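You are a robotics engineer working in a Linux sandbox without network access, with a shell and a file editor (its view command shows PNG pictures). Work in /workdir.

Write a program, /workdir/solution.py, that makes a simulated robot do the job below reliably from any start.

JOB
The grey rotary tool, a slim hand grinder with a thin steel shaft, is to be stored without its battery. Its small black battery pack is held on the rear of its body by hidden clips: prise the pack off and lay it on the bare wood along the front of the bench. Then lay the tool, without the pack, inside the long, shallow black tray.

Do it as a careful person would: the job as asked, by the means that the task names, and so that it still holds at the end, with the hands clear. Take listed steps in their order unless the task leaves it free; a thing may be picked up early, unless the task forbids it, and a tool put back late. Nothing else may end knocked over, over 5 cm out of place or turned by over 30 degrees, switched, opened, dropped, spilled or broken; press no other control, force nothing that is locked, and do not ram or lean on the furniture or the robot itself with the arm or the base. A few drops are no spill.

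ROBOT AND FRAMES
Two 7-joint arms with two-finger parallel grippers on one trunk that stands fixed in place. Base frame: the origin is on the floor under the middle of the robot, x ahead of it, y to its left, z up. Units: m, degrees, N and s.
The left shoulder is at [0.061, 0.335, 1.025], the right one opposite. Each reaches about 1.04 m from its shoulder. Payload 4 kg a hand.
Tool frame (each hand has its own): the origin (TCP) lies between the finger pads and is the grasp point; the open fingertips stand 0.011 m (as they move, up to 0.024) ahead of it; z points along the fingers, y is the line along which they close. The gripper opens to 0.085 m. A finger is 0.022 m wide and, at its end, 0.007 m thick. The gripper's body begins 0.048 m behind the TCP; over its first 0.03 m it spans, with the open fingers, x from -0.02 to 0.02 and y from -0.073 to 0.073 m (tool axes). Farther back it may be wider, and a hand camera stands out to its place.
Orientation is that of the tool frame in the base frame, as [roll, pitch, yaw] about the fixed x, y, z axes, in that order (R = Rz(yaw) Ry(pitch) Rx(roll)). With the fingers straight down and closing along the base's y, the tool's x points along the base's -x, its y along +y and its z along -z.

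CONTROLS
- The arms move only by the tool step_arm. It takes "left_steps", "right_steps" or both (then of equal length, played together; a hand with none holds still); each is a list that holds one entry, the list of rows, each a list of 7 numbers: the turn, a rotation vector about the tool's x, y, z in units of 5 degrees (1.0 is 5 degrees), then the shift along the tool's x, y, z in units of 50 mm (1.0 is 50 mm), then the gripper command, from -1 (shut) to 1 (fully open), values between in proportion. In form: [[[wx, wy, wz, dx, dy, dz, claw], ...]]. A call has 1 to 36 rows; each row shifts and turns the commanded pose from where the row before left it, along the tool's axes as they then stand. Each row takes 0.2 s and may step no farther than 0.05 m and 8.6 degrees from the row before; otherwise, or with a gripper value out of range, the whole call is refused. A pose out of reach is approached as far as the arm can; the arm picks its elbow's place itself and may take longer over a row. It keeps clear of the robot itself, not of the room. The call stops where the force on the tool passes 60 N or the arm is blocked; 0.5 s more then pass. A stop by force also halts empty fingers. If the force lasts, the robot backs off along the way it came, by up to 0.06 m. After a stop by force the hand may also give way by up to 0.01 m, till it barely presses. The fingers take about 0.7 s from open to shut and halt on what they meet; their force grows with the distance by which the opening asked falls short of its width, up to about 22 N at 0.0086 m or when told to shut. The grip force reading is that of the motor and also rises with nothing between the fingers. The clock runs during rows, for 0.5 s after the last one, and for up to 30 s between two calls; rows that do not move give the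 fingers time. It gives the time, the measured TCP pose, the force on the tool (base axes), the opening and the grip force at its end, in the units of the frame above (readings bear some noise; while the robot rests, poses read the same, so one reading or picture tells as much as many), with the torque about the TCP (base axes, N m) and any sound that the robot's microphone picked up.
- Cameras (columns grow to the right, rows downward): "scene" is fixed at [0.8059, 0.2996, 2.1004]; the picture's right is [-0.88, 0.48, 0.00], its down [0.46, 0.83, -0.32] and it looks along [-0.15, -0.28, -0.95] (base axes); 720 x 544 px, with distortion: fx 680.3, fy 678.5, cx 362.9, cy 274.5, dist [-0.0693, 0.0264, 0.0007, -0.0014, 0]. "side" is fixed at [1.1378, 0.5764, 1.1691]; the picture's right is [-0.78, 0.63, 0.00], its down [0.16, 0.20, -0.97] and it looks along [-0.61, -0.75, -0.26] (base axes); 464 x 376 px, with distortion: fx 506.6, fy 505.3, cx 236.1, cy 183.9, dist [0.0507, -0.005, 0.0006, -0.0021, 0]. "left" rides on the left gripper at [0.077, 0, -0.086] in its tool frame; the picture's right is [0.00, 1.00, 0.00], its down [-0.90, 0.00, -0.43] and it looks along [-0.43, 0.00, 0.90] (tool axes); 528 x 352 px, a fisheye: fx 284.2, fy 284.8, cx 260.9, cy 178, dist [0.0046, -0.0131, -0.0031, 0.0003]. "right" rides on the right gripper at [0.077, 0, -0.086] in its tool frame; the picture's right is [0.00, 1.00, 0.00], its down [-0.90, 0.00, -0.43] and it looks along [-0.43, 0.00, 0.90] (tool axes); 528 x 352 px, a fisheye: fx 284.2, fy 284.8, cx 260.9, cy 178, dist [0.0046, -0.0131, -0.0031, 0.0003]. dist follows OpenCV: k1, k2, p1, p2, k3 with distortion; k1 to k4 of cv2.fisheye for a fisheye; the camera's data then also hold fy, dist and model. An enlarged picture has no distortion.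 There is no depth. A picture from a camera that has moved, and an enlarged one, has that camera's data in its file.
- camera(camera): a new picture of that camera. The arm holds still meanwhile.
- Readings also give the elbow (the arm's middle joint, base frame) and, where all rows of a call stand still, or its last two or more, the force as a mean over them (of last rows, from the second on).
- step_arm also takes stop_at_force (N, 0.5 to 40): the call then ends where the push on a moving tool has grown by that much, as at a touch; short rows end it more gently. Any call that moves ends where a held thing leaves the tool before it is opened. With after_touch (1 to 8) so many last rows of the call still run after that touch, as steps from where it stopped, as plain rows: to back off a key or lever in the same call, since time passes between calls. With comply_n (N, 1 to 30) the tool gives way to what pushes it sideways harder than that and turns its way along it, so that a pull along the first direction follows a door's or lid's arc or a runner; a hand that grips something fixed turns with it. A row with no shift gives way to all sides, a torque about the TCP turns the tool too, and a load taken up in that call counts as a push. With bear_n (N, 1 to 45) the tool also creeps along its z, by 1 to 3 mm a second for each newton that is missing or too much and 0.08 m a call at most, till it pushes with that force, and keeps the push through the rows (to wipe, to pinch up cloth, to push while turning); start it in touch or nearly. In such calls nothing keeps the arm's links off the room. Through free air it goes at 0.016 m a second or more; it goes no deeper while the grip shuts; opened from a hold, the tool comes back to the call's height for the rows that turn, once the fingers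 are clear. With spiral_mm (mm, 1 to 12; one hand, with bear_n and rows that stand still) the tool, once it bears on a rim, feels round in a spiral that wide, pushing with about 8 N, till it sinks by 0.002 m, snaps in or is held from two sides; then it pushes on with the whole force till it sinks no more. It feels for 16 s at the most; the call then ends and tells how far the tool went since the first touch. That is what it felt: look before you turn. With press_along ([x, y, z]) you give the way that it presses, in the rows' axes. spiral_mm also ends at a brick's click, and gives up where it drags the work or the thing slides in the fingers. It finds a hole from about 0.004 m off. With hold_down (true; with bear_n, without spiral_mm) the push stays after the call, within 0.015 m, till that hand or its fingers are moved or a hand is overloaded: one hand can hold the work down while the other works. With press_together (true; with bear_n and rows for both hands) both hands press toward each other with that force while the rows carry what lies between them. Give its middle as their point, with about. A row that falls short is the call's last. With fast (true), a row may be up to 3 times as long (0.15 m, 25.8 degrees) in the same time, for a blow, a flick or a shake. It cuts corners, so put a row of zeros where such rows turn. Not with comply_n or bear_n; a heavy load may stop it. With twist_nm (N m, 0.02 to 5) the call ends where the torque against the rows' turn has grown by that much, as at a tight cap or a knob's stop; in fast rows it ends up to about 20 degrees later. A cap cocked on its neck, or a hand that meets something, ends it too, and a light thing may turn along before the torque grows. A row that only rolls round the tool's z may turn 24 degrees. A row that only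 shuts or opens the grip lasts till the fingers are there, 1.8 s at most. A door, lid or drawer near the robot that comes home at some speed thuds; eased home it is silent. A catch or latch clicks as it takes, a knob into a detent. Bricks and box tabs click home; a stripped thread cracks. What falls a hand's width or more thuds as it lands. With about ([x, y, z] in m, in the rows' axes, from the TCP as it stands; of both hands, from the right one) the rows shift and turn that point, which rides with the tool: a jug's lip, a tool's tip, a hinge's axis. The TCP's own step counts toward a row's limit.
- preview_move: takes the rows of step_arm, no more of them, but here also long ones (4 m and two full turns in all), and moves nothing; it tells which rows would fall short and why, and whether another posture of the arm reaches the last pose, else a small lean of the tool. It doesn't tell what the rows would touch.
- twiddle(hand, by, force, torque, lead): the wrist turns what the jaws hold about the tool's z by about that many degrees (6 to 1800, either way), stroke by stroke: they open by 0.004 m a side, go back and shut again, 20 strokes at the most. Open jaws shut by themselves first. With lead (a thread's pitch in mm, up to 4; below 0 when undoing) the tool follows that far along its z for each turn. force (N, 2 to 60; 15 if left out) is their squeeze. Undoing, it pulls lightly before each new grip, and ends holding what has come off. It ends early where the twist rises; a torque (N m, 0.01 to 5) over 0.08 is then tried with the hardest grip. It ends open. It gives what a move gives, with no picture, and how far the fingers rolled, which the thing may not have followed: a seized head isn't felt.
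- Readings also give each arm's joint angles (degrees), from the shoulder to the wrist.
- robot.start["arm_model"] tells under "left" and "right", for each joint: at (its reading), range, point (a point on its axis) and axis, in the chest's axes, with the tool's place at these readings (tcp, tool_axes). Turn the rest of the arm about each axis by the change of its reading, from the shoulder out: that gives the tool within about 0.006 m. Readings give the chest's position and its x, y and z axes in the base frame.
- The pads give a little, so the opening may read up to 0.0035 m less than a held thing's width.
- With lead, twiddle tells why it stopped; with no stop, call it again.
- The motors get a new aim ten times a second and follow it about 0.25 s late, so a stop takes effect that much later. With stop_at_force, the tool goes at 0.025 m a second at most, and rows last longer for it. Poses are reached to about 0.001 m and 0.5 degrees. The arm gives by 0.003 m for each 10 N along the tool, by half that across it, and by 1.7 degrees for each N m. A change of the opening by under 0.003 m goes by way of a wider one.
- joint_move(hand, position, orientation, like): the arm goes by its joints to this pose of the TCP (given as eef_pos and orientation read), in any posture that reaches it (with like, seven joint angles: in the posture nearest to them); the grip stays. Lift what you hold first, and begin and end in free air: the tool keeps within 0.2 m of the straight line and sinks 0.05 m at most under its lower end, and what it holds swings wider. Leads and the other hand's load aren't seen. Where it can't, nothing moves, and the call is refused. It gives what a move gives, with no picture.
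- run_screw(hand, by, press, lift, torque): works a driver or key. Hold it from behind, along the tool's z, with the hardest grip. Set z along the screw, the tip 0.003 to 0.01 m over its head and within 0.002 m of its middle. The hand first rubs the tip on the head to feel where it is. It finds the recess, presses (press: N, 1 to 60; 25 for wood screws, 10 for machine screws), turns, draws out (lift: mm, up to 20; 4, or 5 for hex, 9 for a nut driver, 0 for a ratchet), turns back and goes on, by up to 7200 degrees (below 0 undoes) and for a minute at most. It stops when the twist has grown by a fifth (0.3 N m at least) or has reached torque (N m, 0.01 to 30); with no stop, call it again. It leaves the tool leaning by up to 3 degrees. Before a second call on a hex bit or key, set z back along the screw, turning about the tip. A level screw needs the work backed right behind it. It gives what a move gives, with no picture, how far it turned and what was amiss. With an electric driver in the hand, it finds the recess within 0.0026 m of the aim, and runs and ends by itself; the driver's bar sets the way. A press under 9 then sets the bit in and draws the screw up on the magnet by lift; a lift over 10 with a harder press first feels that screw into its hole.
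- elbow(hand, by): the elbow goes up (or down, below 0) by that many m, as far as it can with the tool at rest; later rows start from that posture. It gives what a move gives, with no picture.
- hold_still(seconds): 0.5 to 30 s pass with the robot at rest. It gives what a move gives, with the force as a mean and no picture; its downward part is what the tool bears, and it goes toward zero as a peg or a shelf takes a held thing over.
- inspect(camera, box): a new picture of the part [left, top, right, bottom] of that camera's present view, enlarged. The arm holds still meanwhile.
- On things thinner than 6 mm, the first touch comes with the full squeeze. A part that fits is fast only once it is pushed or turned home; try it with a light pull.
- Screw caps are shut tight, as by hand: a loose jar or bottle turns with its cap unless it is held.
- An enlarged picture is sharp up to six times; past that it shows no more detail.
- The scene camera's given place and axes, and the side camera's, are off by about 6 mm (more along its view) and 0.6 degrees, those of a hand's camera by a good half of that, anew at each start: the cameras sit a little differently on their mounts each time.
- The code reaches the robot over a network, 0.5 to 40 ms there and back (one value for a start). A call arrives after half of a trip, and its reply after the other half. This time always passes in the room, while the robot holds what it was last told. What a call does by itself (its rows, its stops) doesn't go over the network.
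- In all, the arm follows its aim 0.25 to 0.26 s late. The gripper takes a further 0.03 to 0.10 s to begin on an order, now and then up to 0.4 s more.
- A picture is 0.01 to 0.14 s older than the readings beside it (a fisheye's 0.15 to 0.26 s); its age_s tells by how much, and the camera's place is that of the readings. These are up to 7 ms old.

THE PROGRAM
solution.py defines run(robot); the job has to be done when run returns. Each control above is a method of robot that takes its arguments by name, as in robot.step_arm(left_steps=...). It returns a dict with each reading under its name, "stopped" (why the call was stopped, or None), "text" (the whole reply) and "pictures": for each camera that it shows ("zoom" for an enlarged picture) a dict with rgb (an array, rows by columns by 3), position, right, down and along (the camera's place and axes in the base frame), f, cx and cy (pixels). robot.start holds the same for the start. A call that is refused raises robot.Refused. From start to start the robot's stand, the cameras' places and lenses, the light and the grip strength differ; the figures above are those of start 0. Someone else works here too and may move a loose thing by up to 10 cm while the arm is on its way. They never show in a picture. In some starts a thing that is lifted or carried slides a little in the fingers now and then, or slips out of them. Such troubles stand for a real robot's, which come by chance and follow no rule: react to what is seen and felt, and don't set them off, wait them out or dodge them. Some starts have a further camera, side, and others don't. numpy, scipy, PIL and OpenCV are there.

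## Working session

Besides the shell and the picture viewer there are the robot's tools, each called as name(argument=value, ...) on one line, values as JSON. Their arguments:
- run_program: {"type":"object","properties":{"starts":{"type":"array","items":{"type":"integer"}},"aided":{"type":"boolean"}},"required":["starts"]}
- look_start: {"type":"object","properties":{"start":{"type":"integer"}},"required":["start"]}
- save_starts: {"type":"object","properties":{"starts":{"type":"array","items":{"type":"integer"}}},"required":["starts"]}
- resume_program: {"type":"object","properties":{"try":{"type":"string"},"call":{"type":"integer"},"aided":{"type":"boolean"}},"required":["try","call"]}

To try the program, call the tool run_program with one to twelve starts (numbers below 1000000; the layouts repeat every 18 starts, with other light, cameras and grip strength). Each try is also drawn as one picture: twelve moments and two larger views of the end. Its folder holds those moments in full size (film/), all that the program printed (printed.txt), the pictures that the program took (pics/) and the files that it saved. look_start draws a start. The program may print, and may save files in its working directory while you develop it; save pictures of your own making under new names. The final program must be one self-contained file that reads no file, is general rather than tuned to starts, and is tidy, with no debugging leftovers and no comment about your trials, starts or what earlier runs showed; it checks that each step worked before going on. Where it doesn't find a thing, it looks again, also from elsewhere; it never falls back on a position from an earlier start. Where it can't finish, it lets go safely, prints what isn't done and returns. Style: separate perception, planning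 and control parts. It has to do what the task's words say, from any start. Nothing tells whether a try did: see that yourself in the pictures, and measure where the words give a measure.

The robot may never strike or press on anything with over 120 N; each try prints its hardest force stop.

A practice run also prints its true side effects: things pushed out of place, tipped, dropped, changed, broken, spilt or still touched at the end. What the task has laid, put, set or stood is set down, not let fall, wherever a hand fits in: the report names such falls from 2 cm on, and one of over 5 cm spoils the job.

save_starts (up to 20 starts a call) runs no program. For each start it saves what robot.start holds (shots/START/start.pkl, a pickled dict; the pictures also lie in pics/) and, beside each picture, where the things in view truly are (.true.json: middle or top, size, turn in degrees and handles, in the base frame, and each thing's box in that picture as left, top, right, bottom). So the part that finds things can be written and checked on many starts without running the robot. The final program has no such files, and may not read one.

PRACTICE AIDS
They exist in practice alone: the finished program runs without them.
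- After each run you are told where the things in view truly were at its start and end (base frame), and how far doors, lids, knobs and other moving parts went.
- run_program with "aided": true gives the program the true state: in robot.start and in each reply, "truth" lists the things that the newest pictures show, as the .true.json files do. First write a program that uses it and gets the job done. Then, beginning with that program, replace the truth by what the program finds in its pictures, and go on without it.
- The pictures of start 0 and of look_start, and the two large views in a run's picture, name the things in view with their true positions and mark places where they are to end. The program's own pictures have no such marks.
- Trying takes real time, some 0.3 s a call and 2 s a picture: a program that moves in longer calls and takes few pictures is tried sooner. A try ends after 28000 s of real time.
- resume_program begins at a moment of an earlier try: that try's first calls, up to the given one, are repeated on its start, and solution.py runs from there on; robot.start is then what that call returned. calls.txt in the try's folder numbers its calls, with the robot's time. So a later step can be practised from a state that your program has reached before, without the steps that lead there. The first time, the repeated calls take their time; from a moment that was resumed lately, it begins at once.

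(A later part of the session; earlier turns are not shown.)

run_program(starts=[36,37,38,39,40,41,42,43], aided=true)

```text
start 36: the program ran to its end; ended at 243 s after 159 calls; force stops 0; side effects: none; picture: runs/022_start36/film.png
truly, at the start (base frame, m): rotary tool middle [0.736, -0.2, 0.877], turned 180.0 degrees; bench front strip top [0.805, 0.4, 0.86], turned -90.0 degrees; black tool tray top [0.8, 0.1, 0.863], turned -90.0 degrees; rotary tool battery pack middle [0.692, -0.2, 0.901], turned 180.0 degrees; rotary tool switch middle [0.763, -0.2, 0.897], slid to 0.0 (shut 0.0, open 0.012); black tool tray middle [0.8, 0.1, 0.869], turned -90.0 degrees
truly, at the end (base frame, m): rotary tool middle [0.801, 0.056, 0.881], turned -91.0 degrees; bench front strip top [0.805, 0.4, 0.86], turned -90.0 degrees; black tool tray top [0.8, 0.1, 0.863], turned -90.0 degrees
truly, parts that move: rotary tool switch slides from 0 (shut) to 12 (open) mm: 0 at the start, 0 to 0 on the way, 0 at the end; rotary tool spindle turns from 0 (shut) to 360 (open) degrees: 0 at the start, 0 to 0 on the way, -0 at the end; top tool chest drawer slides from 0 (shut) to 375 (open) mm: 0 at the start, 0 to 0 on the way, 0 at the end; spare pot's shaft turns from 0 (shut) to 300 (open) degrees: 0 at the start, 0 to 0 on the way, 0 at the end; soldering station switch turns from -20 (shut) to 20 (open) degrees: -20 at the start, -20 to -20 on the way, -20 at the end; heat dial turns from 0 (shut) to 180 (open) degrees: 0 at the start, 0 to 0 on the way, 0 at the end; second tool chest drawer slides from 0 (shut) to 375 (open) mm: 0 at the start, 0 to 0 on the way, 0 at the end; third tool chest drawer slides from 0 (shut) to 375 (open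) mm: 0 at the start, 0 to 0 on the way, 0 at the end
FAULT droppack 0.33
Setback: injected slip.
Setback: the tool has moved.
FAULT droptool 0.56
Setback: injected slip.
FAULT droptool 0.06
Setback: injected slip.
Done: the pack lies on the wood and the tool in the tray.
time 242.7

start 37: the program ran to its end; ended at 417 s after 267 calls; force stops 0; side effects: none; picture: runs/022_start37/film.png
truly, at the start (base frame, m): rotary tool middle [0.736, -0.15, 0.877], turned 180.0 degrees; bench front strip top [0.805, 0.45, 0.86], turned -90.0 degrees; black tool tray top [0.8, 0.15, 0.863], turned -90.0 degrees; rotary tool battery pack middle [0.692, -0.15, 0.901], turned 180.0 degrees
truly, at the end (base frame, m): rotary tool middle [0.796, 0.192, 0.881], turned 90.0 degrees; bench front strip top [0.805, 0.45, 0.86], turned -90.0 degrees; black tool tray top [0.8, 0.15, 0.863], turned -90.0 degrees
truly, parts that move: rotary tool switch slides from 0 (shut) to 12 (open) mm: 0 at the start, 0 to 0 on the way, 0 at the end; rotary tool spindle turns from 0 (shut) to 360 (open) degrees: 0 at the start, 0 to 0 on the way, 0 at the end; top tool chest drawer slides from 0 (shut) to 375 (open) mm: 0 at the start, 0 to 0 on the way, 0 at the end; spare pot's shaft turns from 0 (shut) to 300 (open) degrees: 0 at the start, 0 to 0 on the way, 0 at the end; soldering station switch turns from -20 (shut) to 20 (open) degrees: -20 at the start, -20 to -20 on the way, -20 at the end; heat dial turns from 0 (shut) to 180 (open) degrees: 0 at the start, 0 to 0 on the way, 0 at the end; second tool chest drawer slides from 0 (shut) to 375 (open) mm: 0 at the start, 0 to 0 on the way, 0 at the end; third tool chest drawer slides from 0 (shut)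 to 375 (open) mm: 0 at the start, 0 to 0 on the way, 0 at the end
FAULT droppack 0.63
Setback: injected slip.
FAULT droptool 0.66
Setback: injected slip.
Setback: the left hand did not get there: the arm fell short.
Setback: the left hand did not get there: the arm fell short.
Setback: the left hand did not get there: the arm fell short.
Setback: the left hand did not get there: the arm fell short.
Setback: the left hand did not get there: the arm fell short.
Setback: the left hand did not get there: the arm fell short.
Setback: the left hand did not get there: the arm fell short.
Setback: the tool no longer lies in the tray.
Setback: the left hand did not get there: the arm fell short.
Setback: the left hand did not get there: the arm fell short.
Done: the pack lies on the wood and the tool in the tray.
time 417.4

start 38: the program ran to its end; ended at 203 s after 136 calls; force stops 0; side effects: none; picture: runs/022_start38/film.png
truly, at the start (base frame, m): rotary tool middle [0.686, -0.15, 0.877], turned 180.0 degrees; bench front strip top [0.755, 0.45, 0.86], turned -90.0 degrees; black tool tray top [0.75, 0.15, 0.863], turned -90.0 degrees; rotary tool battery pack middle [0.642, -0.15, 0.901], turned 180.0 degrees; rotary tool switch middle [0.713, -0.15, 0.897], slid to 0.0 (shut 0.0, open 0.012)
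truly, at the end (base frame, m): rotary tool middle [0.751, 0.197, 0.881], turned 89.0 degrees; bench front strip top [0.755, 0.45, 0.86], turned -90.0 degrees; black tool tray top [0.75, 0.15, 0.863], turned -90.0 degrees
truly, parts that move: rotary tool switch slides from 0 (shut) to 12 (open) mm: 0 at the start, 0 to 0 on the way, 0 at the end; rotary tool spindle turns from 0 (shut) to 360 (open) degrees: 0 at the start, -1.3 to 0 on the way, -1.3 at the end; soldering station switch turns from -20 (shut) to 20 (open) degrees: -20 at the start, -20 to -20 on the way, -20 at the end; top tool chest drawer slides from 0 (shut) to 375 (open) mm: 0 at the start, 0 to 0 on the way, 0 at the end; heat dial turns from 0 (shut) to 180 (open) degrees: 0 at the start, 0 to 0 on the way, 0 at the end; spare pot's shaft turns from 0 (shut) to 300 (open) degrees: 0 at the start, 0 to 0 on the way, 0 at the end; second tool chest drawer slides from 0 (shut) to 375 (open) mm: 0 at the start, 0 to 0 on the way, 0 at the end; third tool chest drawer slides from 0 (shut) to 375 (open) mm: 0 at the start, 0 to 0 on the way, 0 at the end
FAULT droppack 0.61
Setback: injected slip.
Setback: the tool has moved.
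FAULT droptool 0.61
Setback: injected slip.
FAULT droptool 0.6
Setback: injected slip.
Done: the pack lies on the wood and the tool in the tray.
time 202.8

start 39: the program ran to its end; ended at 534 s after 373 calls; force stops 0; side effects: none; picture: runs/022_start39/film.png
truly, at the start (base frame, m): rotary tool middle [0.736, -0.2, 0.877], turned 180.0 degrees; bench front strip top [0.805, 0.4, 0.86], turned -90.0 degrees; black tool tray top [0.8, 0.1, 0.863], turned -90.0 degrees; rotary tool battery pack middle [0.692, -0.2, 0.901], turned 180.0 degrees; rotary tool switch middle [0.763, -0.2, 0.897], slid to 0.0 (shut 0.0, open 0.012)
truly, at the end (base frame, m): rotary tool middle [0.801, 0.068, 0.881], turned -90.0 degrees; bench front strip top [0.805, 0.4, 0.86], turned -90.0 degrees; black tool tray top [0.8, 0.1, 0.863], turned -90.0 degrees
truly, parts that move: rotary tool switch slides from 0 (shut) to 12 (open) mm: 0 at the start, 0 to 0 on the way, 0 at the end; rotary tool spindle turns from 0 (shut) to 360 (open) degrees: 0 at the start, 0 to 0 on the way, -0 at the end; top tool chest drawer slides from 0 (shut) to 375 (open) mm: 0 at the start, 0 to 0 on the way, 0 at the end; spare pot's shaft turns from 0 (shut) to 300 (open) degrees: 0 at the start, 0 to 0 on the way, 0 at the end; soldering station switch turns from -20 (shut) to 20 (open) degrees: -20 at the start, -20 to -20 on the way, -20 at the end; heat dial turns from 0 (shut) to 180 (open) degrees: 0 at the start, 0 to 0 on the way, 0 at the end; second tool chest drawer slides from 0 (shut) to 375 (open) mm: 0 at the start, 0 to 0 on the way, 0 at the end; third tool chest drawer slides from 0 (shut) to 375 (open) mm: 0 at the start, 0 to 0 on the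 way, 0 at the end
FAULT droppack 0.48
Setback: injected slip.
FAULT droptool 0.41
Setback: injected slip.
FAULT droptool 0.73
Setback: injected slip.
Setback: what was being set down met something too early.
Setback: the tool has moved.
Setback: the tool has moved.
Setback: the tool has moved.
Setback: the tool has moved.
Setback: the tool has moved.
Setback: the tool no longer lies in the tray.
Setback: the tool has moved.
Setback: the tool has moved.
Setback: the tool has moved.
Setback: the tool has moved.
Setback: the tool has moved.
Setback: the tool has moved.
Setback: the tool has moved.
Setback: the tool has moved.
Setback: the tool no longer lies in the tray.
Setback: the tool has moved.
Setback: the tool has moved.
Setback: the tool has moved.
Setback: the tool has moved.
Setback: the tool is no longer in view.
Setback: the tool has moved.
Setback: the tool has moved.
Setback: the tool has moved.
Setback: the tool no longer lies in the tray.
Not done: laying the tool in the tray.
time 534.5

start 40: the program ran to its end; ended at 1134 s after 684 calls; force stops 0; side effects: none; picture: runs/022_start40/film.png
truly, at the start (base frame, m): rotary tool middle [0.736, -0.15, 0.877], turned 180.0 degrees; bench front strip top [0.805, 0.45, 0.86], turned -90.0 degrees; black tool tray top [0.8, 0.15, 0.863], turned -90.0 degrees; rotary tool battery pack middle [0.692, -0.15, 0.901], turned 180.0 degrees; rotary tool switch middle [0.763, -0.15, 0.897], slid to 0.0 (shut 0.0, open 0.012)
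truly, at the end (base frame, m): rotary tool middle [0.775, -0.218, 0.877], turned 155.0 degrees; bench front strip top [0.805, 0.45, 0.86], turned -90.0 degrees; black tool tray top [0.8, 0.15, 0.863], turned -90.0 degrees
truly, parts that move: rotary tool switch slides from 0 (shut) to 12 (open) mm: 0 at the start, 0 to 0 on the way, 0 at the end; rotary tool spindle turns from 0 (shut) to 360 (open) degrees: 0 at the start, 0 to 0 on the way, -0 at the end; top tool chest drawer slides from 0 (shut) to 375 (open) mm: 0 at the start, 0 to 0 on the way, 0 at the end; spare pot's shaft turns from 0 (shut) to 300 (open) degrees: 0 at the start, 0 to 0 on the way, 0 at the end; soldering station switch turns from -20 (shut) to 20 (open) degrees: -20 at the start, -20 to -20 on the way, -20 at the end; heat dial turns from 0 (shut) to 180 (open) degrees: 0 at the start, 0 to 0 on the way, 0 at the end; second tool chest drawer slides from 0 (shut) to 375 (open) mm: 0 at the start, 0 to 0 on the way, 0 at the end; third tool chest drawer slides from 0 (shut) to 375 (open) mm: 0 at the start, 0 to 0 on the way, 0 at the end
FAULT droppack 0.01
Setback: injected slip.
Setback: the right hand shut to 0.037 m, not on 0.020 m.
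Setback: the right hand shut to 0.037 m, not on 0.020 m.
Setback: the right hand shut to 0.037 m, not on 0.020 m.
Setback: the right hand shut to 0.036 m, not on 0.020 m.
Setback: the right hand shut to 0.036 m, not on 0.020 m.
Setback: the right hand shut to 0.036 m, not on 0.020 m.
Setback: the right hand shut to 0.036 m, not on 0.020 m.
Setback: the right hand shut to 0.036 m, not on 0.020 m.
Setback: the right hand shut to 0.033 m, not on 0.020 m.
Setback: the right hand shut to 0.032 m, not on 0.020 m.
Setback: the right hand shut to 0.032 m, not on 0.020 m.
Setback: the right hand shut to 0.032 m, not on 0.020 m.
Setback: the right hand shut to 0.032 m, not on 0.020 m.
Setback: the right hand shut to 0.032 m, not on 0.020 m.
Setback: the right hand shut to 0.032 m, not on 0.020 m.
Setback: the right hand shut to 0.032 m, not on 0.020 m.
Setback: the right hand shut to 0.032 m, not on 0.020 m.
Setback: the right hand shut to 0.032 m, not on 0.020 m.
Setback: the right hand shut to 0.032 m, not on 0.020 m.
Setback: the right hand shut to 0.032 m, not on 0.020 m.
Setback: the right hand shut to 0.032 m, not on 0.020 m.
Setback: the right hand shut to 0.032 m, not on 0.020 m.
Setback: the right hand shut to 0.032 m, not on 0.020 m.
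Not done: laying the pack on the bare wood; laying the tool in the tray.
time 1133.5

start 41: the program ran to its end; ended at 195 s after 129 calls; force stops 0; side effects: none; picture: runs/022_start41/film.png
truly, at the start (base frame, m): rotary tool middle [0.686, -0.15, 0.877], turned 180.0 degrees; bench front strip top [0.755, 0.45, 0.86], turned -90.0 degrees; black tool tray top [0.75, 0.15, 0.863], turned -90.0 degrees; rotary tool battery pack middle [0.642, -0.15, 0.901], turned 180.0 degrees
truly, at the end (base frame, m): rotary tool middle [0.751, 0.195, 0.881], turned 90.0 degrees; bench front strip top [0.755, 0.45, 0.86], turned -90.0 degrees; black tool tray top [0.75, 0.15, 0.863], turned -90.0 degrees; rotary tool battery pack middle [0.73, -0.378, 0.867], turned 156.0 degrees
truly, parts that move: rotary tool switch slides from 0 (shut) to 12 (open) mm: 0 at the start, 0 to 0 on the way, 0 at the end; rotary tool spindle turns from 0 (shut) to 360 (open) degrees: 0 at the start, 0 to 0 on the way, 0 at the end; top tool chest drawer slides from 0 (shut) to 375 (open) mm: 0 at the start, 0 to 0 on the way, 0 at the end; soldering station switch turns from -20 (shut) to 20 (open) degrees: -20 at the start, -20 to -20 on the way, -20 at the end; heat dial turns from 0 (shut) to 180 (open) degrees: 0 at the start, 0 to 0 on the way, 0 at the end; spare pot's shaft turns from 0 (shut) to 300 (open) degrees: 0 at the start, 0 to 0 on the way, 0 at the end; second tool chest drawer slides from 0 (shut) to 375 (open) mm: 0 at the start, 0 to 0 on the way, 0 at the end; third tool chest drawer slides from 0 (shut) to 375 (open) mm: 0 at the start, 0 to 0 on the way, 0 at the end
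FAULT droppack 0.01
Setback: injected slip.
FAULT droptool 0.66
Setback: injected slip.
FAULT droptool 0.27
Setback: injected slip.
Done: the pack lies on the wood and the tool in the tray.
time 195.4

start 42: the program ran to its end; ended at 1128 s after 676 calls; force stops 0; side effects: none; picture: runs/022_start42/film.png
truly, at the start (base frame, m): rotary tool middle [0.736, -0.2, 0.877], turned 180.0 degrees; bench front strip top [0.805, 0.4, 0.86], turned -90.0 degrees; black tool tray top [0.8, 0.1, 0.863], turned -90.0 degrees; rotary tool battery pack middle [0.692, -0.2, 0.901], turned 180.0 degrees; rotary tool switch middle [0.763, -0.2, 0.897], slid to 0.0 (shut 0.0, open 0.012)
truly, at the end (base frame, m): rotary tool middle [0.775, -0.217, 0.877], turned 155.0 degrees; bench front strip top [0.805, 0.4, 0.86], turned -90.0 degrees; black tool tray top [0.8, 0.1, 0.863], turned -90.0 degrees
truly, parts that move: rotary tool switch slides from 0 (shut) to 12 (open) mm: 0 at the start, 0 to 0 on the way, 0 at the end; rotary tool spindle turns from 0 (shut) to 360 (open) degrees: 0 at the start, 0 to 0 on the way, -0 at the end; top tool chest drawer slides from 0 (shut) to 375 (open) mm: 0 at the start, 0 to 0 on the way, 0 at the end; heat dial turns from 0 (shut) to 180 (open) degrees: 0 at the start, 0 to 0 on the way, 0 at the end; spare pot's shaft turns from 0 (shut) to 300 (open) degrees: 0 at the start, 0 to 0 on the way, 0 at the end; soldering station switch turns from -20 (shut) to 20 (open) degrees: -20 at the start, -20 to -20 on the way, -20 at the end; second tool chest drawer slides from 0 (shut) to 375 (open) mm: 0 at the start, 0 to 0 on the way, 0 at the end; third tool chest drawer slides from 0 (shut) to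 375 (open) mm: 0 at the start, 0 to 0 on the way, 0 at the end
FAULT droppack 0.13
Setback: injected slip.
Setback: the right hand shut to 0.036 m, not on 0.020 m.
Setback: the right hand shut to 0.036 m, not on 0.020 m.
Setback: the right hand shut to 0.036 m, not on 0.020 m.
Setback: the right hand shut to 0.036 m, not on 0.020 m.
Setback: the right hand shut to 0.036 m, not on 0.020 m.
Setback: the right hand shut to 0.036 m, not on 0.020 m.
Setback: the right hand shut to 0.036 m, not on 0.020 m.
Setback: the right hand shut to 0.036 m, not on 0.020 m.
Setback: the right hand shut to 0.035 m, not on 0.020 m.
Setback: the right hand shut to 0.032 m, not on 0.020 m.
Setback: the right hand shut to 0.032 m, not on 0.020 m.
Setback: the right hand shut to 0.032 m, not on 0.020 m.
Setback: the right hand shut to 0.032 m, not on 0.020 m.
Setback: the right hand shut to 0.032 m, not on 0.020 m.
Setback: the right hand shut to 0.032 m, not on 0.020 m.
Setback: the right hand shut to 0.032 m, not on 0.020 m.
Setback: the right hand shut to 0.032 m, not on 0.020 m.
Setback: the right hand shut to 0.032 m, not on 0.020 m.
Setback: the right hand shut to 0.032 m, not on 0.020 m.
Setback: the right hand shut to 0.032 m, not on 0.020 m.
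Setback: the right hand shut to 0.032 m, not on 0.020 m.
Setback: the right hand shut to 0.032 m, not on 0.020 m.
Setback: the right hand shut to 0.032 m, not on 0.020 m.
Not done: laying the pack on the bare wood; laying the tool in the tray.
time 1127.8

start 43: the program ran to its end; ended at 527 s after 342 calls; force stops 0; side effects: none; picture: runs/022_start43/film.png
truly, at the start (base frame, m): rotary tool middle [0.736, -0.15, 0.877], turned 180.0 degrees; bench front strip top [0.805, 0.45, 0.86], turned -90.0 degrees; black tool tray top [0.8, 0.15, 0.863], turned -90.0 degrees
truly, at the end (base frame, m): rotary tool middle [0.799, 0.196, 0.882], turned 90.0 degrees; bench front strip top [0.805, 0.45, 0.86], turned -90.0 degrees; black tool tray top [0.798, 0.15, 0.863], turned -90.0 degrees
truly, parts that move: rotary tool switch slides from 0 (shut) to 12 (open) mm: 0 at the start, 0 to 0.1 on the way, 0 at the end; rotary tool spindle turns from 0 (shut) to 360 (open) degrees: 0 at the start, 0 to 0 on the way, -0 at the end; spare pot's shaft turns from 0 (shut) to 300 (open) degrees: 0 at the start, 0 to 0 on the way, 0 at the end; top tool chest drawer slides from 0 (shut) to 375 (open) mm: 0 at the start, 0 to 0 on the way, 0 at the end; heat dial turns from 0 (shut) to 180 (open) degrees: 0 at the start, 0 to 0 on the way, 0 at the end; soldering station switch turns from -20 (shut) to 20 (open) degrees: -20 at the start, -20 to -20 on the way, -20 at the end; second tool chest drawer slides from 0 (shut) to 375 (open) mm: 0 at the start, 0 to 0 on the way, 0 at the end; glue pot switch turns from -20 (shut) to 20 (open) degrees: -20 at the start, -20 to -20 on the way, -20 at the end
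FAULT droppack 0.31
Setback: injected slip.
Setback: what the left hand held has slipped out.
FAULT droptool 0.34
Setback: injected slip.
Setback: what the left hand held has slipped out.
Setback: the left hand did not get there: the arm fell short.
Setback: what the left hand held has slipped out.
Setback: what the left hand held has slipped out.
Setback: the left hand did not get there: the arm fell short.
Setback: what the left hand held has slipped out.
Setback: the tool no longer lies in the tray.
Setback: the left hand did not get there: the arm fell short.
Setback: the left hand did not get there: the arm fell short.
Setback: the left hand did not get there: the arm fell short.
Setback: the left hand did not get there: the arm fell short.
Setback: what the left hand held has slipped out.
Setback: the left hand did not get there: the arm fell short.
Done: the pack lies on the wood and the tool in the tray.
time 527.3
```

```bash
cd /workdir; ls; ls runs | tail -30; wc -l src/*.py; cat build.sh
```

```text
__pycache__
build.sh
dev
pics
runs
shots
solution.py
src
src_bak_1747
start0
017_start25
018_start100
018_start101
018_start102
018_start103
018_start104
018_start105
018_start106
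018_start107
018_start108
018_start109
018_start110
018_start111
019_start102
019_start111
020_start102
021_start30
021_start31
021_start32
021_start33
021_start34
021_start35
022_start36
022_start37
022_start38
022_start39
022_start40
022_start41
022_start42
022_start43
   271 src/a_base.py
   349 src/b_perception.py
   307 src/c_planning.py
   211 src/d_control.py
   406 src/e_job.py
   208 src/p1.py
  1544 src/p2.py
  3296 total
#!/bin/bash
cd /workdir
cat src/a_base.py src/b_perception.py src/c_planning.py src/d_control.py src/e_job.py > src/p2.py
cp src/p2.py solution.py
[ "$1" = dev ] && cat dev/shim.py >> solution.py
if [ -n "$2" ]; then cat dev/faults.py >> solution.py; echo "SEED = 0; SHARE = dict(droppack=(0.05, 0.6), droptool=(0.2, 1.0))" >> solution.py; echo "$2" >> solution.py; fi
python -m py_compile solution.py && wc -l solution.py
```

```bash
cd /workdir; cat src/a_base.py src/e_job.py
```

```text
"""Take the battery pack off the rotary tool, lay it on the bare wood, and lay the tool in the tray.

One hand holds the tool's rear down on the bench while the other prises the pack off. Every step
begins with a look and ends with a check; after a setback the hands let go and the scene is read anew.
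Lengths are in metres and angles in degrees, in the robot's base frame, unless a name says otherwise.
"""
from contextlib import suppress
from dataclasses import dataclass
from functools import lru_cache
from itertools import islice, product

import cv2
import numpy as np
from scipy.ndimage import maximum_filter1d
from scipy.optimize import minimize
from scipy.spatial import ConvexHull
from scipy.spatial.transform import Rotation
from scipy.stats import siegelslopes

# ------------------------------------------------------------------------------------------ geometry

UP = np.array([0.0, 0.0, 1.0])


def unit(vectors):
    vectors = np.asarray(vectors, float)
    return vectors / (np.linalg.norm(vectors, axis=-1, keepdims=True) + 1e-12)


def rotation(vector):
    return cv2.Rodrigues(np.asarray(vector, float))[0]


def turn(axis, degrees):
    return rotation(np.eye(3)['xyz'.index(axis)] * np.radians(degrees))


def wrap(degrees, period=360.0):
    return (degrees + period / 2) % period - period / 2


class Pose:
    """A frame: its origin, and its axes as the columns of a matrix."""

    def __init__(self, place, axes=np.eye(3)):
        self.place = np.array(place, float)
        self.axes = np.array(axes, float)

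    @classmethod
    def lying(cls, place, heading, rise=0.0):
        return cls(place, turn('z', heading) @ turn('y', -rise))

    @property
    def heading(self):
        return np.degrees(np.arctan2(self.axes[1, 0], self.axes[0, 0]))

    @property
    def rise(self):
        return np.degrees(np.arcsin(np.clip(self.axes[2, 0], -1, 1)))

    def apply(self, points):
        return np.asarray(points, float) @ self.axes.T + self.place

    def local(self, points):
        return (np.asarray(points, float) - self.place) @ self.axes

    def inverse(self):
        return Pose(self.local(np.zeros(3)), self.axes.T)

    def __matmul__(self, other):
        return Pose(self.apply(other.place), self.axes @ other.axes)

    def moved(self, shift):
        return Pose(self.place + shift, self.axes)

    def turn_to(self, other):
        return Rotation.from_matrix(self.axes.T @ other.axes).as_rotvec()

    def toward(self, other, share):
        return Pose(self.place + share * (other.place - self.place),
                    self.axes @ rotation(share * self.turn_to(other)))

    def near(self, other, distance, degrees):
        return (np.linalg.norm(self.place - other.place) < distance
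                and np.linalg.norm(self.turn_to(other)) < np.radians(degrees))


# ------------------------------------------------------------------------- shapes of things and hands

BRIGHT, DARK, PLAIN = 1, -1, 0


class Solid:
    """A convex part. Its tone says whether it is brighter or darker than what surrounds it off the wood."""

    def __init__(self, corners_mm, tone=PLAIN):
        self.corners = np.array(corners_mm, float) / 1000
        self.planes = ConvexHull(self.corners).equations
        self.tone = tone

    def distance(self, point):
        return (self.planes[:, :3] @ point + self.planes[:, 3]).max()

    def hides(self, points, eye):
        height = points @ self.planes[:, :3].T + self.planes[:, 3] + 2e-4
        slope = (eye - points) @ self.planes[:, :3].T + 1e-12
        crossing = -height / slope
        enter = np.where(slope < 0, crossing, 0).max(axis=1)
        leave = np.where(slope > 0, crossing, 1).min(axis=1)
        return enter < leave

    def outline(self, eye, spacing):
        """Points along the silhouette as seen from the eye, and their outward normals."""
        rays = self.corners - eye
        flat = rays[:, :2] * (rays[:, 2].mean() / rays[:, 2:])
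        order = cv2.convexHull(flat.astype(np.float32), returnPoints=False)[:, 0]
        order = np.append(order, order[0])
        arc = np.append(0, np.cumsum(np.linalg.norm(np.diff(flat[order], axis=0), axis=1)))
        at = np.arange(spacing / 2, arc[-1], spacing)
        k = np.searchsorted(arc, at) - 1
        side = self.corners[order[k + 1]] - self.corners[order[k]]
        points = self.corners[order[k]] + side * ((at - arc[k]) / (arc[k + 1] - arc[k]))[:, None]
        normals = unit(np.cross(side, points - eye))
        outward = np.sum(normals * (points - self.corners.mean(axis=0)), axis=1)
        return points, normals * np.sign(outward)[:, None]


def block(xs, ys, zs, tone=PLAIN):
    return Solid(list(product(xs, ys, zs)), tone)


def spindle(profile, tone):
    """An eight-sided part along x, from pairs of position and radius in mm."""
    angles = np.radians(22.5 + 45 * np.arange(8))
    return Solid([(x, r * np.cos(a) / 0.924, r * np.sin(a) / 0.924) for x, r in profile for a in angles], tone)


def slab(size, corner, bevels, tone=PLAIN):
    """A box about the origin with rounded upright edges; the bevels set in its bottom and top. All in mm."""
    length, width, height = np.array(size) / 2
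    levels = [(-height, bevels[0]), (-height + 3 * bevels[0], 0), (height - bevels[1], 0), (height, bevels[1])]
    return Solid([(sx * (length - inset - corner * (1 - np.cos(a))), sy * (width - inset - corner * (1 - np.sin(a))), z)
                  for sx, sy in product((-1, 1), repeat=2) for z, inset in levels
                  for a in np.radians([0, 30, 60, 90])], tone)


class Shape:
    """A thing made of convex parts, with the spacing at which its outline is sampled."""

    def __init__(self, parts, spacing):
        self.parts, self.spacing = parts, spacing
        self.size = np.ptp(np.vstack([part.corners for part in parts]), axis=0)

    def edges(self, eye, reach):
        """Pairs of points just inside and outside of the visible edges, with their tones and weights."""
        pairs, tones, weights = [], [], []
        for part in self.parts:
            points, normals = part.outline(eye, self.spacing)
            shown = np.ones(len(points), bool)
            for other in self.parts:
                if other is not part:
                    shown &= ~other.hides(points, eye)
            points, normals = points[shown], normals[shown]
            inward = min(reach, np.ptp(part.corners, axis=0)[:2].min() / 2)
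            pairs.append(np.stack([points - inward * normals, points + reach * normals]))
            tones.append(np.full(len(points), part.tone))
            weights.append(1 + (min(self.size[0] / self.size[1], 3) - 1) * (1 - normals[:, 1] ** 2))
        return np.concatenate(pairs, axis=1), np.concatenate(tones), np.concatenate(weights)


# The tool's frame has its origin on the axis at the centre of mass, and x toward the tip.
TOOL_BODY = [(-85, 10), (-79.5, 15.5), (-57, 17), (57, 17), (69.5, 12)]
TOOL_COLLET = [(69.5, 11), (88, 11), (93, 7.5)]
TOOL_CHUCK = [(93, 4.3), (113, 4.3), (118, 2.5)]
TOOL_SHAFT = [(118, 1.7), (166, 1.7)]
TOOL_STONE = [(166, 4), (177, 4), (183.5, 0.5)]
TOOL_SWITCH = block((24, 38), (-5, 5), (17, 23), DARK)
TOOL = Shape([spindle(TOOL_BODY, BRIGHT), spindle(TOOL_COLLET, DARK), spindle(TOOL_CHUCK, BRIGHT),
              spindle(TOOL_SHAFT, BRIGHT), spindle(TOOL_STONE, BRIGHT), TOOL_SWITCH], 0.003)
TOOL_PROFILE = np.array(TOOL_BODY + TOOL_COLLET + TOOL_CHUCK + TOOL_SHAFT + TOOL_STONE) / 1000
TOOL_REAR, TOOL_TIP, TOOL_RADIUS = TOOL_PROFILE[0, 0], TOOL_PROFILE[-1, 0], 0.017
TOOL_WIDTH = 2 * TOOL_RADIUS
TOOL_MIDDLE = np.array([(TOOL_REAR + TOOL_TIP) / 2, 0, 0])
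REVERSED = Pose((-0.016, 0, 0), turn('z', 180))    # the other way round, with the body in the same place

SEAT = Pose((-0.040, 0, 0.024))
SEATED_PACK = Shape([slab((32, 20, 14), 1.5, (1, 1), DARK)], 0.0015)
PACK_WIDTH = 0.02
LOOSE_PACKS = [Shape([slab(size, 1.5, (1, 1), DARK)], 0.0015)
               for size in ((32, 20, 14), (32, 14, 20), (20, 14, 32))]

TRAY = Shape([slab((303, 103.5, 18), 8, (5, 0.5))], 0.004)
TRAY_INSIDE = np.array([0.146, 0.046])
TRAY_FLOOR = 0.003


def fingertip_reach(opening):
    """How far the fingertips stand ahead of the grasp point."""
    return float(np.interp(opening, (0, 0.034, 0.05, 0.068, 0.085), (0.024, 0.023, 0.0205, 0.0165, 0.011)))


@lru_cache(maxsize=None)
def hand_parts(opening_mm):
    """The palm, the body, the camera, the pads and the links behind them, in the hand's frame."""
    gap, tip = opening_mm / 2, 1000 * fingertip_reach(opening_mm / 1000)
    parts = [block((-20, 20), (-38, 38), (-80, -48)), block((-38, 38), (-38, 38), (-170, -80)),
             block((38, 98), (-14, 14), (-118, -82)), block((38, 78), (-45, 45), (-168, -135)),
             block((-54, -38), (-17, 17), (-122, -82))]
    for side in (-1, 1):
        links = [(x, side * y, z) for x in (-19, 19)
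                 for y, z in ((gap + 2, tip - 40), (gap + 28, tip - 42), (70, -72), (14, -72))]
        parts += [block((-11, 11), (side * gap, side * (gap + 7.5)), (tip - 38, tip)),
                  block((-9, 9), (side * gap, side * (gap + 13)), (tip - 38, tip - 6)), Solid(links)]
    return parts


def open_fingertips(opening):
    rim = [(-11, -3), (-11, 9), (-6, 10.5), (0, 11), (6, 10.5), (11, 9), (11, -3)]
    return [Solid([(x, side * (500 * opening + y), z) for x, z in rim for y in (0, 7.5)]) for side in (-1, 1)]


@dataclass
class Thing:
    shape: Shape
    pose: Pose

    @property
    def middle(self):
        return self.pose.apply(TOOL_MIDDLE) if self.shape is TOOL else self.pose.place


@dataclass
class Bench:
    """The bench top: a frame on its front edge with x pointing inward, and the depth of the bare wood."""
    frame: Pose
    depth: float

    @property
    def top(self):
        return self.frame.place[2]

    def inboard(self, points):
        return self.frame.local(points)[..., 0]

    def along(self, points):
        return self.frame.local(points)[..., 1]


@dataclass
class Scene:
    """What has been seen of the room. Pack is the loose pack; while seated, it sits on the tool instead."""
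    bench: Bench
    tray: Thing
    tool: Thing = None
    pack: Thing = None
    seated: bool = True


def distance_to_tray(points, tray):
    """The distance from the tray's outside as seen from above; below zero within it."""
    return (np.abs(tray.pose.local(points)) - TRAY.size / 2)[..., :2].max(axis=-1)


def distance_to_tool(points, tool):
    """The distance from the tool's outline as seen from above; below zero within it."""
    if tool is None:
        return np.full(np.shape(points)[:-1], np.inf)
    x, y, _ = np.moveaxis(Pose.lying(tool.pose.place, tool.pose.heading).local(points), -1, 0)
    return np.hypot(x - np.clip(x, TOOL_REAR, TOOL_TIP), y) - np.interp(x, *TOOL_PROFILE.T)


# ----------------------------------------------------------------------------------------------- job

class Job:
    """The steps of the job. The holder holds the tool down, and the worker prises the pack off."""

    ROUNDS, TRIES = 3, 8

    def __init__(self, robot):
        self.body = Body(robot)
        self.hands = list(self.body.hands.values())
        self.arms = [hand.arm for hand in self.hands]
        self.scene = None
        self.holder = self.worker = None
        self.pack_last_at = None
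        self.pack_laid = self.tool_laid = False

    # Looking

    def other(self, hand):
        return self.hands[self.hands[0] is hand]

    def park(self, hand):
        if not hand.pose.near(parking(hand.arm), 0.02, 5):
            hand.travel(parking(hand.arm), FULL_OPENING, self.scene)

    def bring(self, hand, pose, opening=FULL_OPENING, onward=()):
        """Take the hand to the pose, after parking the other one if that is idle and in the way."""
        other = self.other(hand)
        place = other.pose.place
        if not other.held_width and (self.scene.bench.inboard(place) > -0.12 or abs(place[1] - pose.place[1]) < 0.27):
            self.park(other)
        hand.travel(pose, opening, self.scene, onward)

    def overhead(self):
        return self.body.view('scene')

    def look_at(self, hand, place, heading):
        """A close view of the place, with this hand's camera if the arm reaches, else with the other's."""
        for hand in (hand, self.other(hand)):
            pose = None if hand.held_width else viewpoint(hand.arm, place, heading)
            if pose:
                with suppress(OutOfReach):
                    self.bring(hand, pose)
                    self.calibrate(hand, place)
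                    return hand.view()
        return None

    def calibrate(self, hand, place):
        """Find the offset of the hand's camera, once, at a pose where its fingertips show against the wood."""
        if hand.camera_offset is not None:
            return
        bench, pose = self.scene.bench, hand.pose
        hand.calibrate()
        for shift in (0.0, 0.1, -0.1, 0.2, -0.2):
            spot = bench.frame.apply((0.6 * bench.depth, bench.along(place) + shift, 0))
            elsewhere = viewpoint(hand.arm, spot, bench.frame.heading)
            if hand.camera_offset is None and elsewhere:
                with suppress(OutOfReach):
                    self.bring(hand, elsewhere)
                    hand.calibrate()
        if hand.camera_offset is None:
            hand.camera_offset = np.zeros(3)
        self.bring(hand, pose)

    def places_to_search(self, find, last):
        """Where the thing was last, then where the overhead camera shows it, then all along the bench."""
        if last is not None:
            yield last
        for hand in self.hands:
            self.park(hand)
        thing = find(self.overhead(), self.scene)
        if thing:
            yield thing.middle
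        bench = self.scene.bench
        first = 0.0 if last is None else bench.along(last)
        for along in sorted(np.arange(-0.5, 0.51, 0.25), key=lambda along: abs(along - first)):
            yield bench.frame.apply((bench.depth / 2, along, 0))

    def seek(self, hand, find, last, name, heading=None):
        """The thing as a hand's camera shows it from right above, and that view."""
        for place in self.places_to_search(find, last):
            for _ in range(3):
                view = self.look_at(hand, place, self.scene.bench.frame.heading if heading is None else heading)
                thing = view and find(view, self.scene)
                if not thing:
                    break
                centred = np.linalg.norm((thing.middle - place)[:2]) < 0.04
                if centred and (heading is None or abs(wrap(thing.pose.heading - heading)) < 15):
                    return thing, view
                place, heading = thing.middle, None if heading is None else thing.pose.heading
        raise Missing(f'the {name} is nowhere to be seen')

    def seek_tool(self, hand, find=find_tool):
        last = self.scene.tool
        self.scene.tool, view = self.seek(hand, find, last and last.middle, 'tool', last.pose.heading if last else 0.0)
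< truncated lines 367-369 >
...f seek_tray(self, hand):
        self.scene.tray, view = self.seek(hand, find_tray, self.scene.tray.middle, 'tray')
        return view

    def seek_pack(self, hand):
        self.scene.pack, view = self.seek(hand, find_loose_pack, self.pack_last_at, 'pack')
        self.pack_last_at = self.scene.pack.middle
        return view

    def track_tool(self, hand, distance, degrees):
        """Look at the tool once more from where the hand is; it must still be where it was thought to be."""
        expected = self.scene.tool.pose
        self.scene.tool = required(find_tool_again(hand.view(), self.scene), 'the tool is no longer in view')
        seen = self.scene.tool.pose
        if not seen.near(Pose.lying(expected.place, expected.heading, seen.rise), distance, degrees):
            raise Setback('the tool has moved')

    def first_views(self):
        """Views of the whole bench: from overhead, then so with the hands parked, then from each hand."""
        yield self.overhead()
        for hand in self.hands:
            self.park(hand)
        yield self.overhead()
        for hand, inward in product(self.hands, (0.25, 0.0)):
            lookout = Pose(hand.arm.shoulder + (0.45, -inward * hand.arm.side, 0.18), leaning(45))
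            hand.travel(lookout, FULL_OPENING, None)
            yield hand.view()
            self.park(hand)

    # The steps

    def survey(self):
        """Find the tray, the bench and the tool from afar, then measure the bench from close by."""
        self.scene = None
        for view in self.first_views():
            tray = find_tray_at_any_height(view)
            bench = tray and find_bench(view, tray.pose.place[2] - TRAY.size[2] / 2)
            if bench:
                break
        else:
            raise Setback('the bench with the tray is nowhere to be seen')
        scene = self.scene = Scene(bench, tray)
        scene.tool = find_tool(view, scene)
        side = np.sign(scene.tool.pose.place[1] - tray.pose.place[1] if scene.tool else -tray.pose.place[1])
        view = self.seek_tool(max(self.hands, key=lambda hand: side * hand.arm.side), find_tool_at_any_height)
        scene.bench = refine_bench(view, bench, scene.tool.pose.place[2] - TOOL_RADIUS)
        scene.tray = Thing(TRAY, tray.pose.moved((scene.bench.top - bench.top) * UP))
        side = np.sign(scene.tool.pose.place[1] - tray.pose.place[1])
        self.holder, self.worker = sorted(self.hands, key=lambda hand: side * hand.arm.side)

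    def deal_with_pack(self):
        """Get the pack onto the bare wood, from the tool or from wherever it has fallen."""
        scene = self.scene
        view = self.seek_tool(self.worker)
        scene.seated = find_seated_pack(view, scene) is not None
        if scene.seated:
            self.prise_pack()
        else:
            self.pick_up_pack()

    def reach_behind_tool(self, end):
        """Bring the holding hand behind the tool, if it can then hold the tool and slide it to the end pose."""
        if can_hold(self.holder.arm, self.scene):
            wait, hold = hold_poses(self.scene.tool.pose)
            with suppress(OutOfReach):
                self.holder.travel(wait, HOLD_OPENING, self.scene, [hold, end @ HOLD])
                return True
        return False

    def hold_tool(self):
        """Take the tool by its rear and slide it to where both hands can work. Returns a view of it there."""
        scene, holder = self.scene, self.holder
        ends = work_poses(holder.arm, self.worker.arm, scene)
        if not ends:
            raise Setback('there is no room on the bench to work on the tool')
        if not self.reach_behind_tool(ends[0]):
            self.transfer_tool(plan_transfers(self.arms, scene, list(enumerate(ends[:12:3]))))
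            self.seek_tool(self.worker)
            if not self.reach_behind_tool(ends[0]):
                raise Setback("the tool's rear is out of reach")
        self.track_tool(self.worker, 0.006, 4)
        if holder.feel_toward(hold_poses(scene.tool.pose)[1], 6) > 0.006:
            raise Setback('the holding hand met something')
        self.track_tool(self.worker, 0.008, 6)
        holder.shut_on(TOOL_WIDTH)
        grip = scene.tool.pose.inverse() @ holder.pose
        holder.move(ends[0] @ Pose((grip.place[0], 0, grip.place[2]), HOLD.axes), step=0.012, degrees=3)
        scene.tool = Thing(TOOL, ends[0])
        return self.seek_tool(self.worker)

    def prise_pack(self):
        """Hold the tool down, lever the pack off its clips, and lay the pack on the wood."""
        scene, worker = self.scene, self.worker
        view = self.hold_tool()
        seat = scene.tool.pose @ SEAT
        grasp = required(plan_prising(worker.arm, seat), 'the pack is out of reach')
        spot = required(plan_pack_spot(grasp, Thing(SEATED_PACK, seat), scene, view), 'the pack has no free spot')
        worker.travel((seat @ grasp.grip).moved(0.04 * UP), grasp.opening, scene)
        seen = find_seated_pack(worker.view(), scene)
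        pack = Thing(SEATED_PACK, Pose(seen.pose.place, seat.axes) if seen else seat)
        self.take(worker, pack, grasp)
        self.pack_last_at = pack.middle
        grip = pack.pose.inverse() @ worker.pose
        worker.prise()
        scene.seated, scene.pack = False, pack
        self.lay_pack(worker, grip, spot)
        self.holder.release()

    def hover(self, thing, plans):
        """Bring a hand over the thing, for the first of the plans that its arm can go through with.
        A plan is a grasp and the thing's pose at the end. Returns the hand and that plan."""
        for grasp, end in islice(((grasp, end) for grasp, end in plans if end), 6):
            hand = self.body.hands[grasp.arm.name]
            if hand.camera_offset is None:
                self.look_at(hand, thing.middle, self.scene.bench.frame.heading)
            onward = [pose @ grasp.grip for pose in [thing.pose, *carry_path(self.scene, thing, end)[::3], end]]
            with suppress(OutOfReach):
                self.bring(hand, onward[0].moved(HOVER * UP), grasp.opening, onward)
                return hand, grasp, end
        raise OutOfReach('neither hand can carry the thing to its place')

    def pick_up_pack(self):
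        """Take the pack from where it has fallen and lay it on a free spot."""
        scene = self.scene
        view = self.seek_pack(self.worker)
        grasps, expected = plan_pack_grasps(self.arms, scene), scene.pack
        if not grasps:
            self.seek_tool(self.worker)
            self.hold_tool()
            raise Setback('the pack lay too close to the tool to be picked up')
        hand, grasp, spot = self.hover(expected, ((one, plan_pack_spot(one, expected, scene, view)) for one in grasps))
        seen = required(find_loose_pack(hand.view(), scene), 'the pack is no longer in view')
        self.pack_last_at = seen.middle
        if np.linalg.norm((seen.middle - expected.middle)[:2]) > 0.008:
            raise Setback('the pack has moved')
        if seen.shape is expected.shape:
            scene.pack = Thing(seen.shape, Pose(seen.pose.place, expected.pose.axes))
        self.take(hand, scene.pack, grasp)
        self.lay_pack(hand, scene.pack.pose.inverse() @ hand.pose, spot)

    def take(self, hand, thing, grasp):
        """From above the thing, come down round it and shut the fingers."""
        pose = thing.pose @ grasp.grip
        hand.move(pose.moved((hand.pose.place[2] - pose.place[2]) * UP))
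        short = hand.feel_toward(pose, 5)
        if short > 0.007:
            raise Setback('the fingers met something on the way down')
        if short:
            hand.move(hand.pose.moved(0.0015 * UP))
        elif not hand.pose.near(pose, 0.002, 1):
            hand.move(pose)
        hand.shut_on(grasp.width)

    def lay_pack(self, hand, grip, spot):
        """Carry the held pack to the spot, set it down, and see that it lies there."""
        scene = self.scene
        try:
            hand.move(*[pose @ grip for pose in carry_path(scene, scene.pack, spot)], step=0.025)
            hand.set_down(spot @ grip, 3)
        finally:
            self.pack_last_at, scene.pack = (hand.pose @ grip.inverse()).place, None
        hand.release()
        scene.pack = find_loose_pack(hand.view(), scene)
        if scene.pack is None:
            self.seek_pack(hand)
        if not pack_on_wood(scene):
            raise Setback('the pack does not lie on the bare wood')

    def transfer_tool(self, plans, into_tray=False):
        """Pick the tool up and set it down at a plan's end pose; in the tray, that pose goes with the tray."""
        scene = self.scene
        hand, grasp, end = self.hover(scene.tool, plans)
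        self.track_tool(hand, 0.008, 4)
        self.take(hand, scene.tool, grasp)
        self.track_tool(hand, 0.014, 10)
        grip = in_fingers(hand.pose, scene.tool.pose)
        try:
            for _ in range(4):
                carried = Thing(TOOL, hand.pose @ grip.inverse())
                scene.tool = carried
                hand.move(*[pose @ grip for pose in carry_path(scene, carried, end)], step=0.025)
                grip, moved_end = self.check_over_target(hand, grip, end, into_tray)
                settled, end = moved_end is end, moved_end
                if settled:
                    break
            hand.move((end @ grip).moved(((hand.pose @ grip.inverse()).place[2] - end.place[2]) * UP))
            hand.set_down(end @ grip, 4)
        finally:
            scene.tool = Thing(TOOL, resting(hand.pose @ grip.inverse(), scene))
        hand.release()
        return hand

    def check_over_target(self, hand, grip, end, into_tray):
        """The grip and the end pose, corrected if the tool has slid in the fingers or the tray has moved."""
        scene, view = self.scene, hand.view()
        expected = hand.pose @ grip.inverse()
        held = find_held_tool(view, expected)
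        if held and not held.pose.near(expected, 0.006, 4):
            grip = in_fingers(hand.pose, held.pose)
        if into_tray:
            tray = required(find_tray(view, scene) or find_tray(self.overhead(), scene), 'the tray is out of view')
            known = scene.tray.pose
            pose = Pose.lying(tray.pose.place, known.heading + wrap(tray.pose.heading - known.heading, 180))
            if not pose.near(known, 0.012, 2.5):
                scene.tray, end = Thing(TRAY, pose), pose @ known.inverse() @ end
        return grip, end

    def store_tool(self):
        """Lay the tool in the tray, and see that all of it lies inside the rim."""
        scene = self.scene
        self.seek_tool(self.holder)
        self.seek_tray(self.holder)
        ends = [(cost, scene.tray.pose @ pose) for cost, pose in tray_poses()]
        plans = plan_transfers(self.arms, scene, ends)
        if not plans and tool_margin(scene) > 0:
            return
        if not plans:
            self.seek_tool(self.worker)
            self.hold_tool()
            raise Setback('the tool had to be moved before it could be carried to the tray')
        hand = self.transfer_tool(plans, into_tray=True)
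        view = self.seek_tray(hand)
        scene.tool = required(find_tool_again(view, scene), 'the tool does not show in the tray')
        if tool_margin(scene) < 0.005:
            raise Setback('the tool does not lie well inside the tray')

    def check_from_afar(self):
        """Whether the overhead camera shows the pack on the wood, and the tool in the tray."""
        view, seen = self.overhead(), Scene(self.scene.bench, self.scene.tray, self.scene.tool, seated=False)
        seen.tray = find_tray(view, seen)
        if seen.tray is None:
            return False, False
        seen.tool = find_tool(view, seen)
        seen.pack = find_loose_pack(view, seen)
        return seen.pack is not None and pack_on_wood(seen), seen.tool is not None and tool_margin(seen) > 0

    def check_pack(self):
        self.seek_pack(self.worker)
        if not pack_on_wood(self.scene):
            raise Setback('the pack no longer lies on the bare wood')

    def check_tool(self):
        self.scene.tool = find_tool(self.seek_tray(self.holder), self.scene) or self.scene.tool
        self.seek_tool(self.holder)
        if tool_margin(self.scene) < 0:
            raise Setback('the tool no longer lies in the tray')

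    # Carrying on after setbacks

    def let_go(self):
        """Set down whatever is held and back both hands away from the bench."""
        for hand in sorted(self.hands, key=lambda hand: hand is self.holder):
            try:
                if hand.held_width:
                    hand.feel_toward(hand.pose.moved(-0.06 * UP), 3)
            except Setback as setback:
                print(f'While letting go: {setback}.')
            if hand.held_width or (self.scene and hand.pose.place[2] < self.scene.bench.top + 0.085):
                hand.release()

    def park_hands(self):
        for hand in self.hands:
            self.park(hand)

    def attempt(self, step, tries):
        """Try the step till it works, letting go after each setback. Returns whether it has worked."""
        while tries > 0:
            try:
                step()
                return True
            except Setback as setback:
                print(f'Setback: {setback}.')
                tries -= setback.cost
            try:
                self.let_go()
            except Setback as setback:
                print(f'While letting go: {setback}.')
        return False

    def confirm(self):
        """Whether the result holds with the hands clear, as seen from afar or, in doubt, from close by."""
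        self.attempt(self.park_hands, 2)
        pack_seen, tool_seen = self.check_from_afar()
        self.pack_laid = pack_seen or self.attempt(self.check_pack, 1)
        self.tool_laid = tool_seen or self.attempt(self.check_tool, 1)
        return self.pack_laid and self.tool_laid

    def carry_out(self):
        """Do the steps that are still open, in their order. Returns whether the result has been confirmed."""
        self.pack_laid = self.pack_laid or self.attempt(self.deal_with_pack, self.TRIES)
        if self.scene.seated:
            return False
        self.tool_laid = self.tool_laid or self.attempt(self.store_tool, self.TRIES)
        return self.confirm()

    def do(self):
        """Do the job. Returns what is left undone."""
        if self.attempt(self.survey, self.TRIES):
            for _ in range(self.ROUNDS):
                if self.carry_out():
                    break
        self.attempt(self.park_hands, 2)
        steps = {'laying the pack on the bare wood': self.pack_laid, 'laying the tool in the tray': self.tool_laid}
        return [name for name, done in steps.items() if not done]


def run(robot):
    undone = Job(robot).do()
    print(f'Not done: {"; ".join(undone)}.' if undone else 'Done: the pack lies on the wood and the tool in the tray.')
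```

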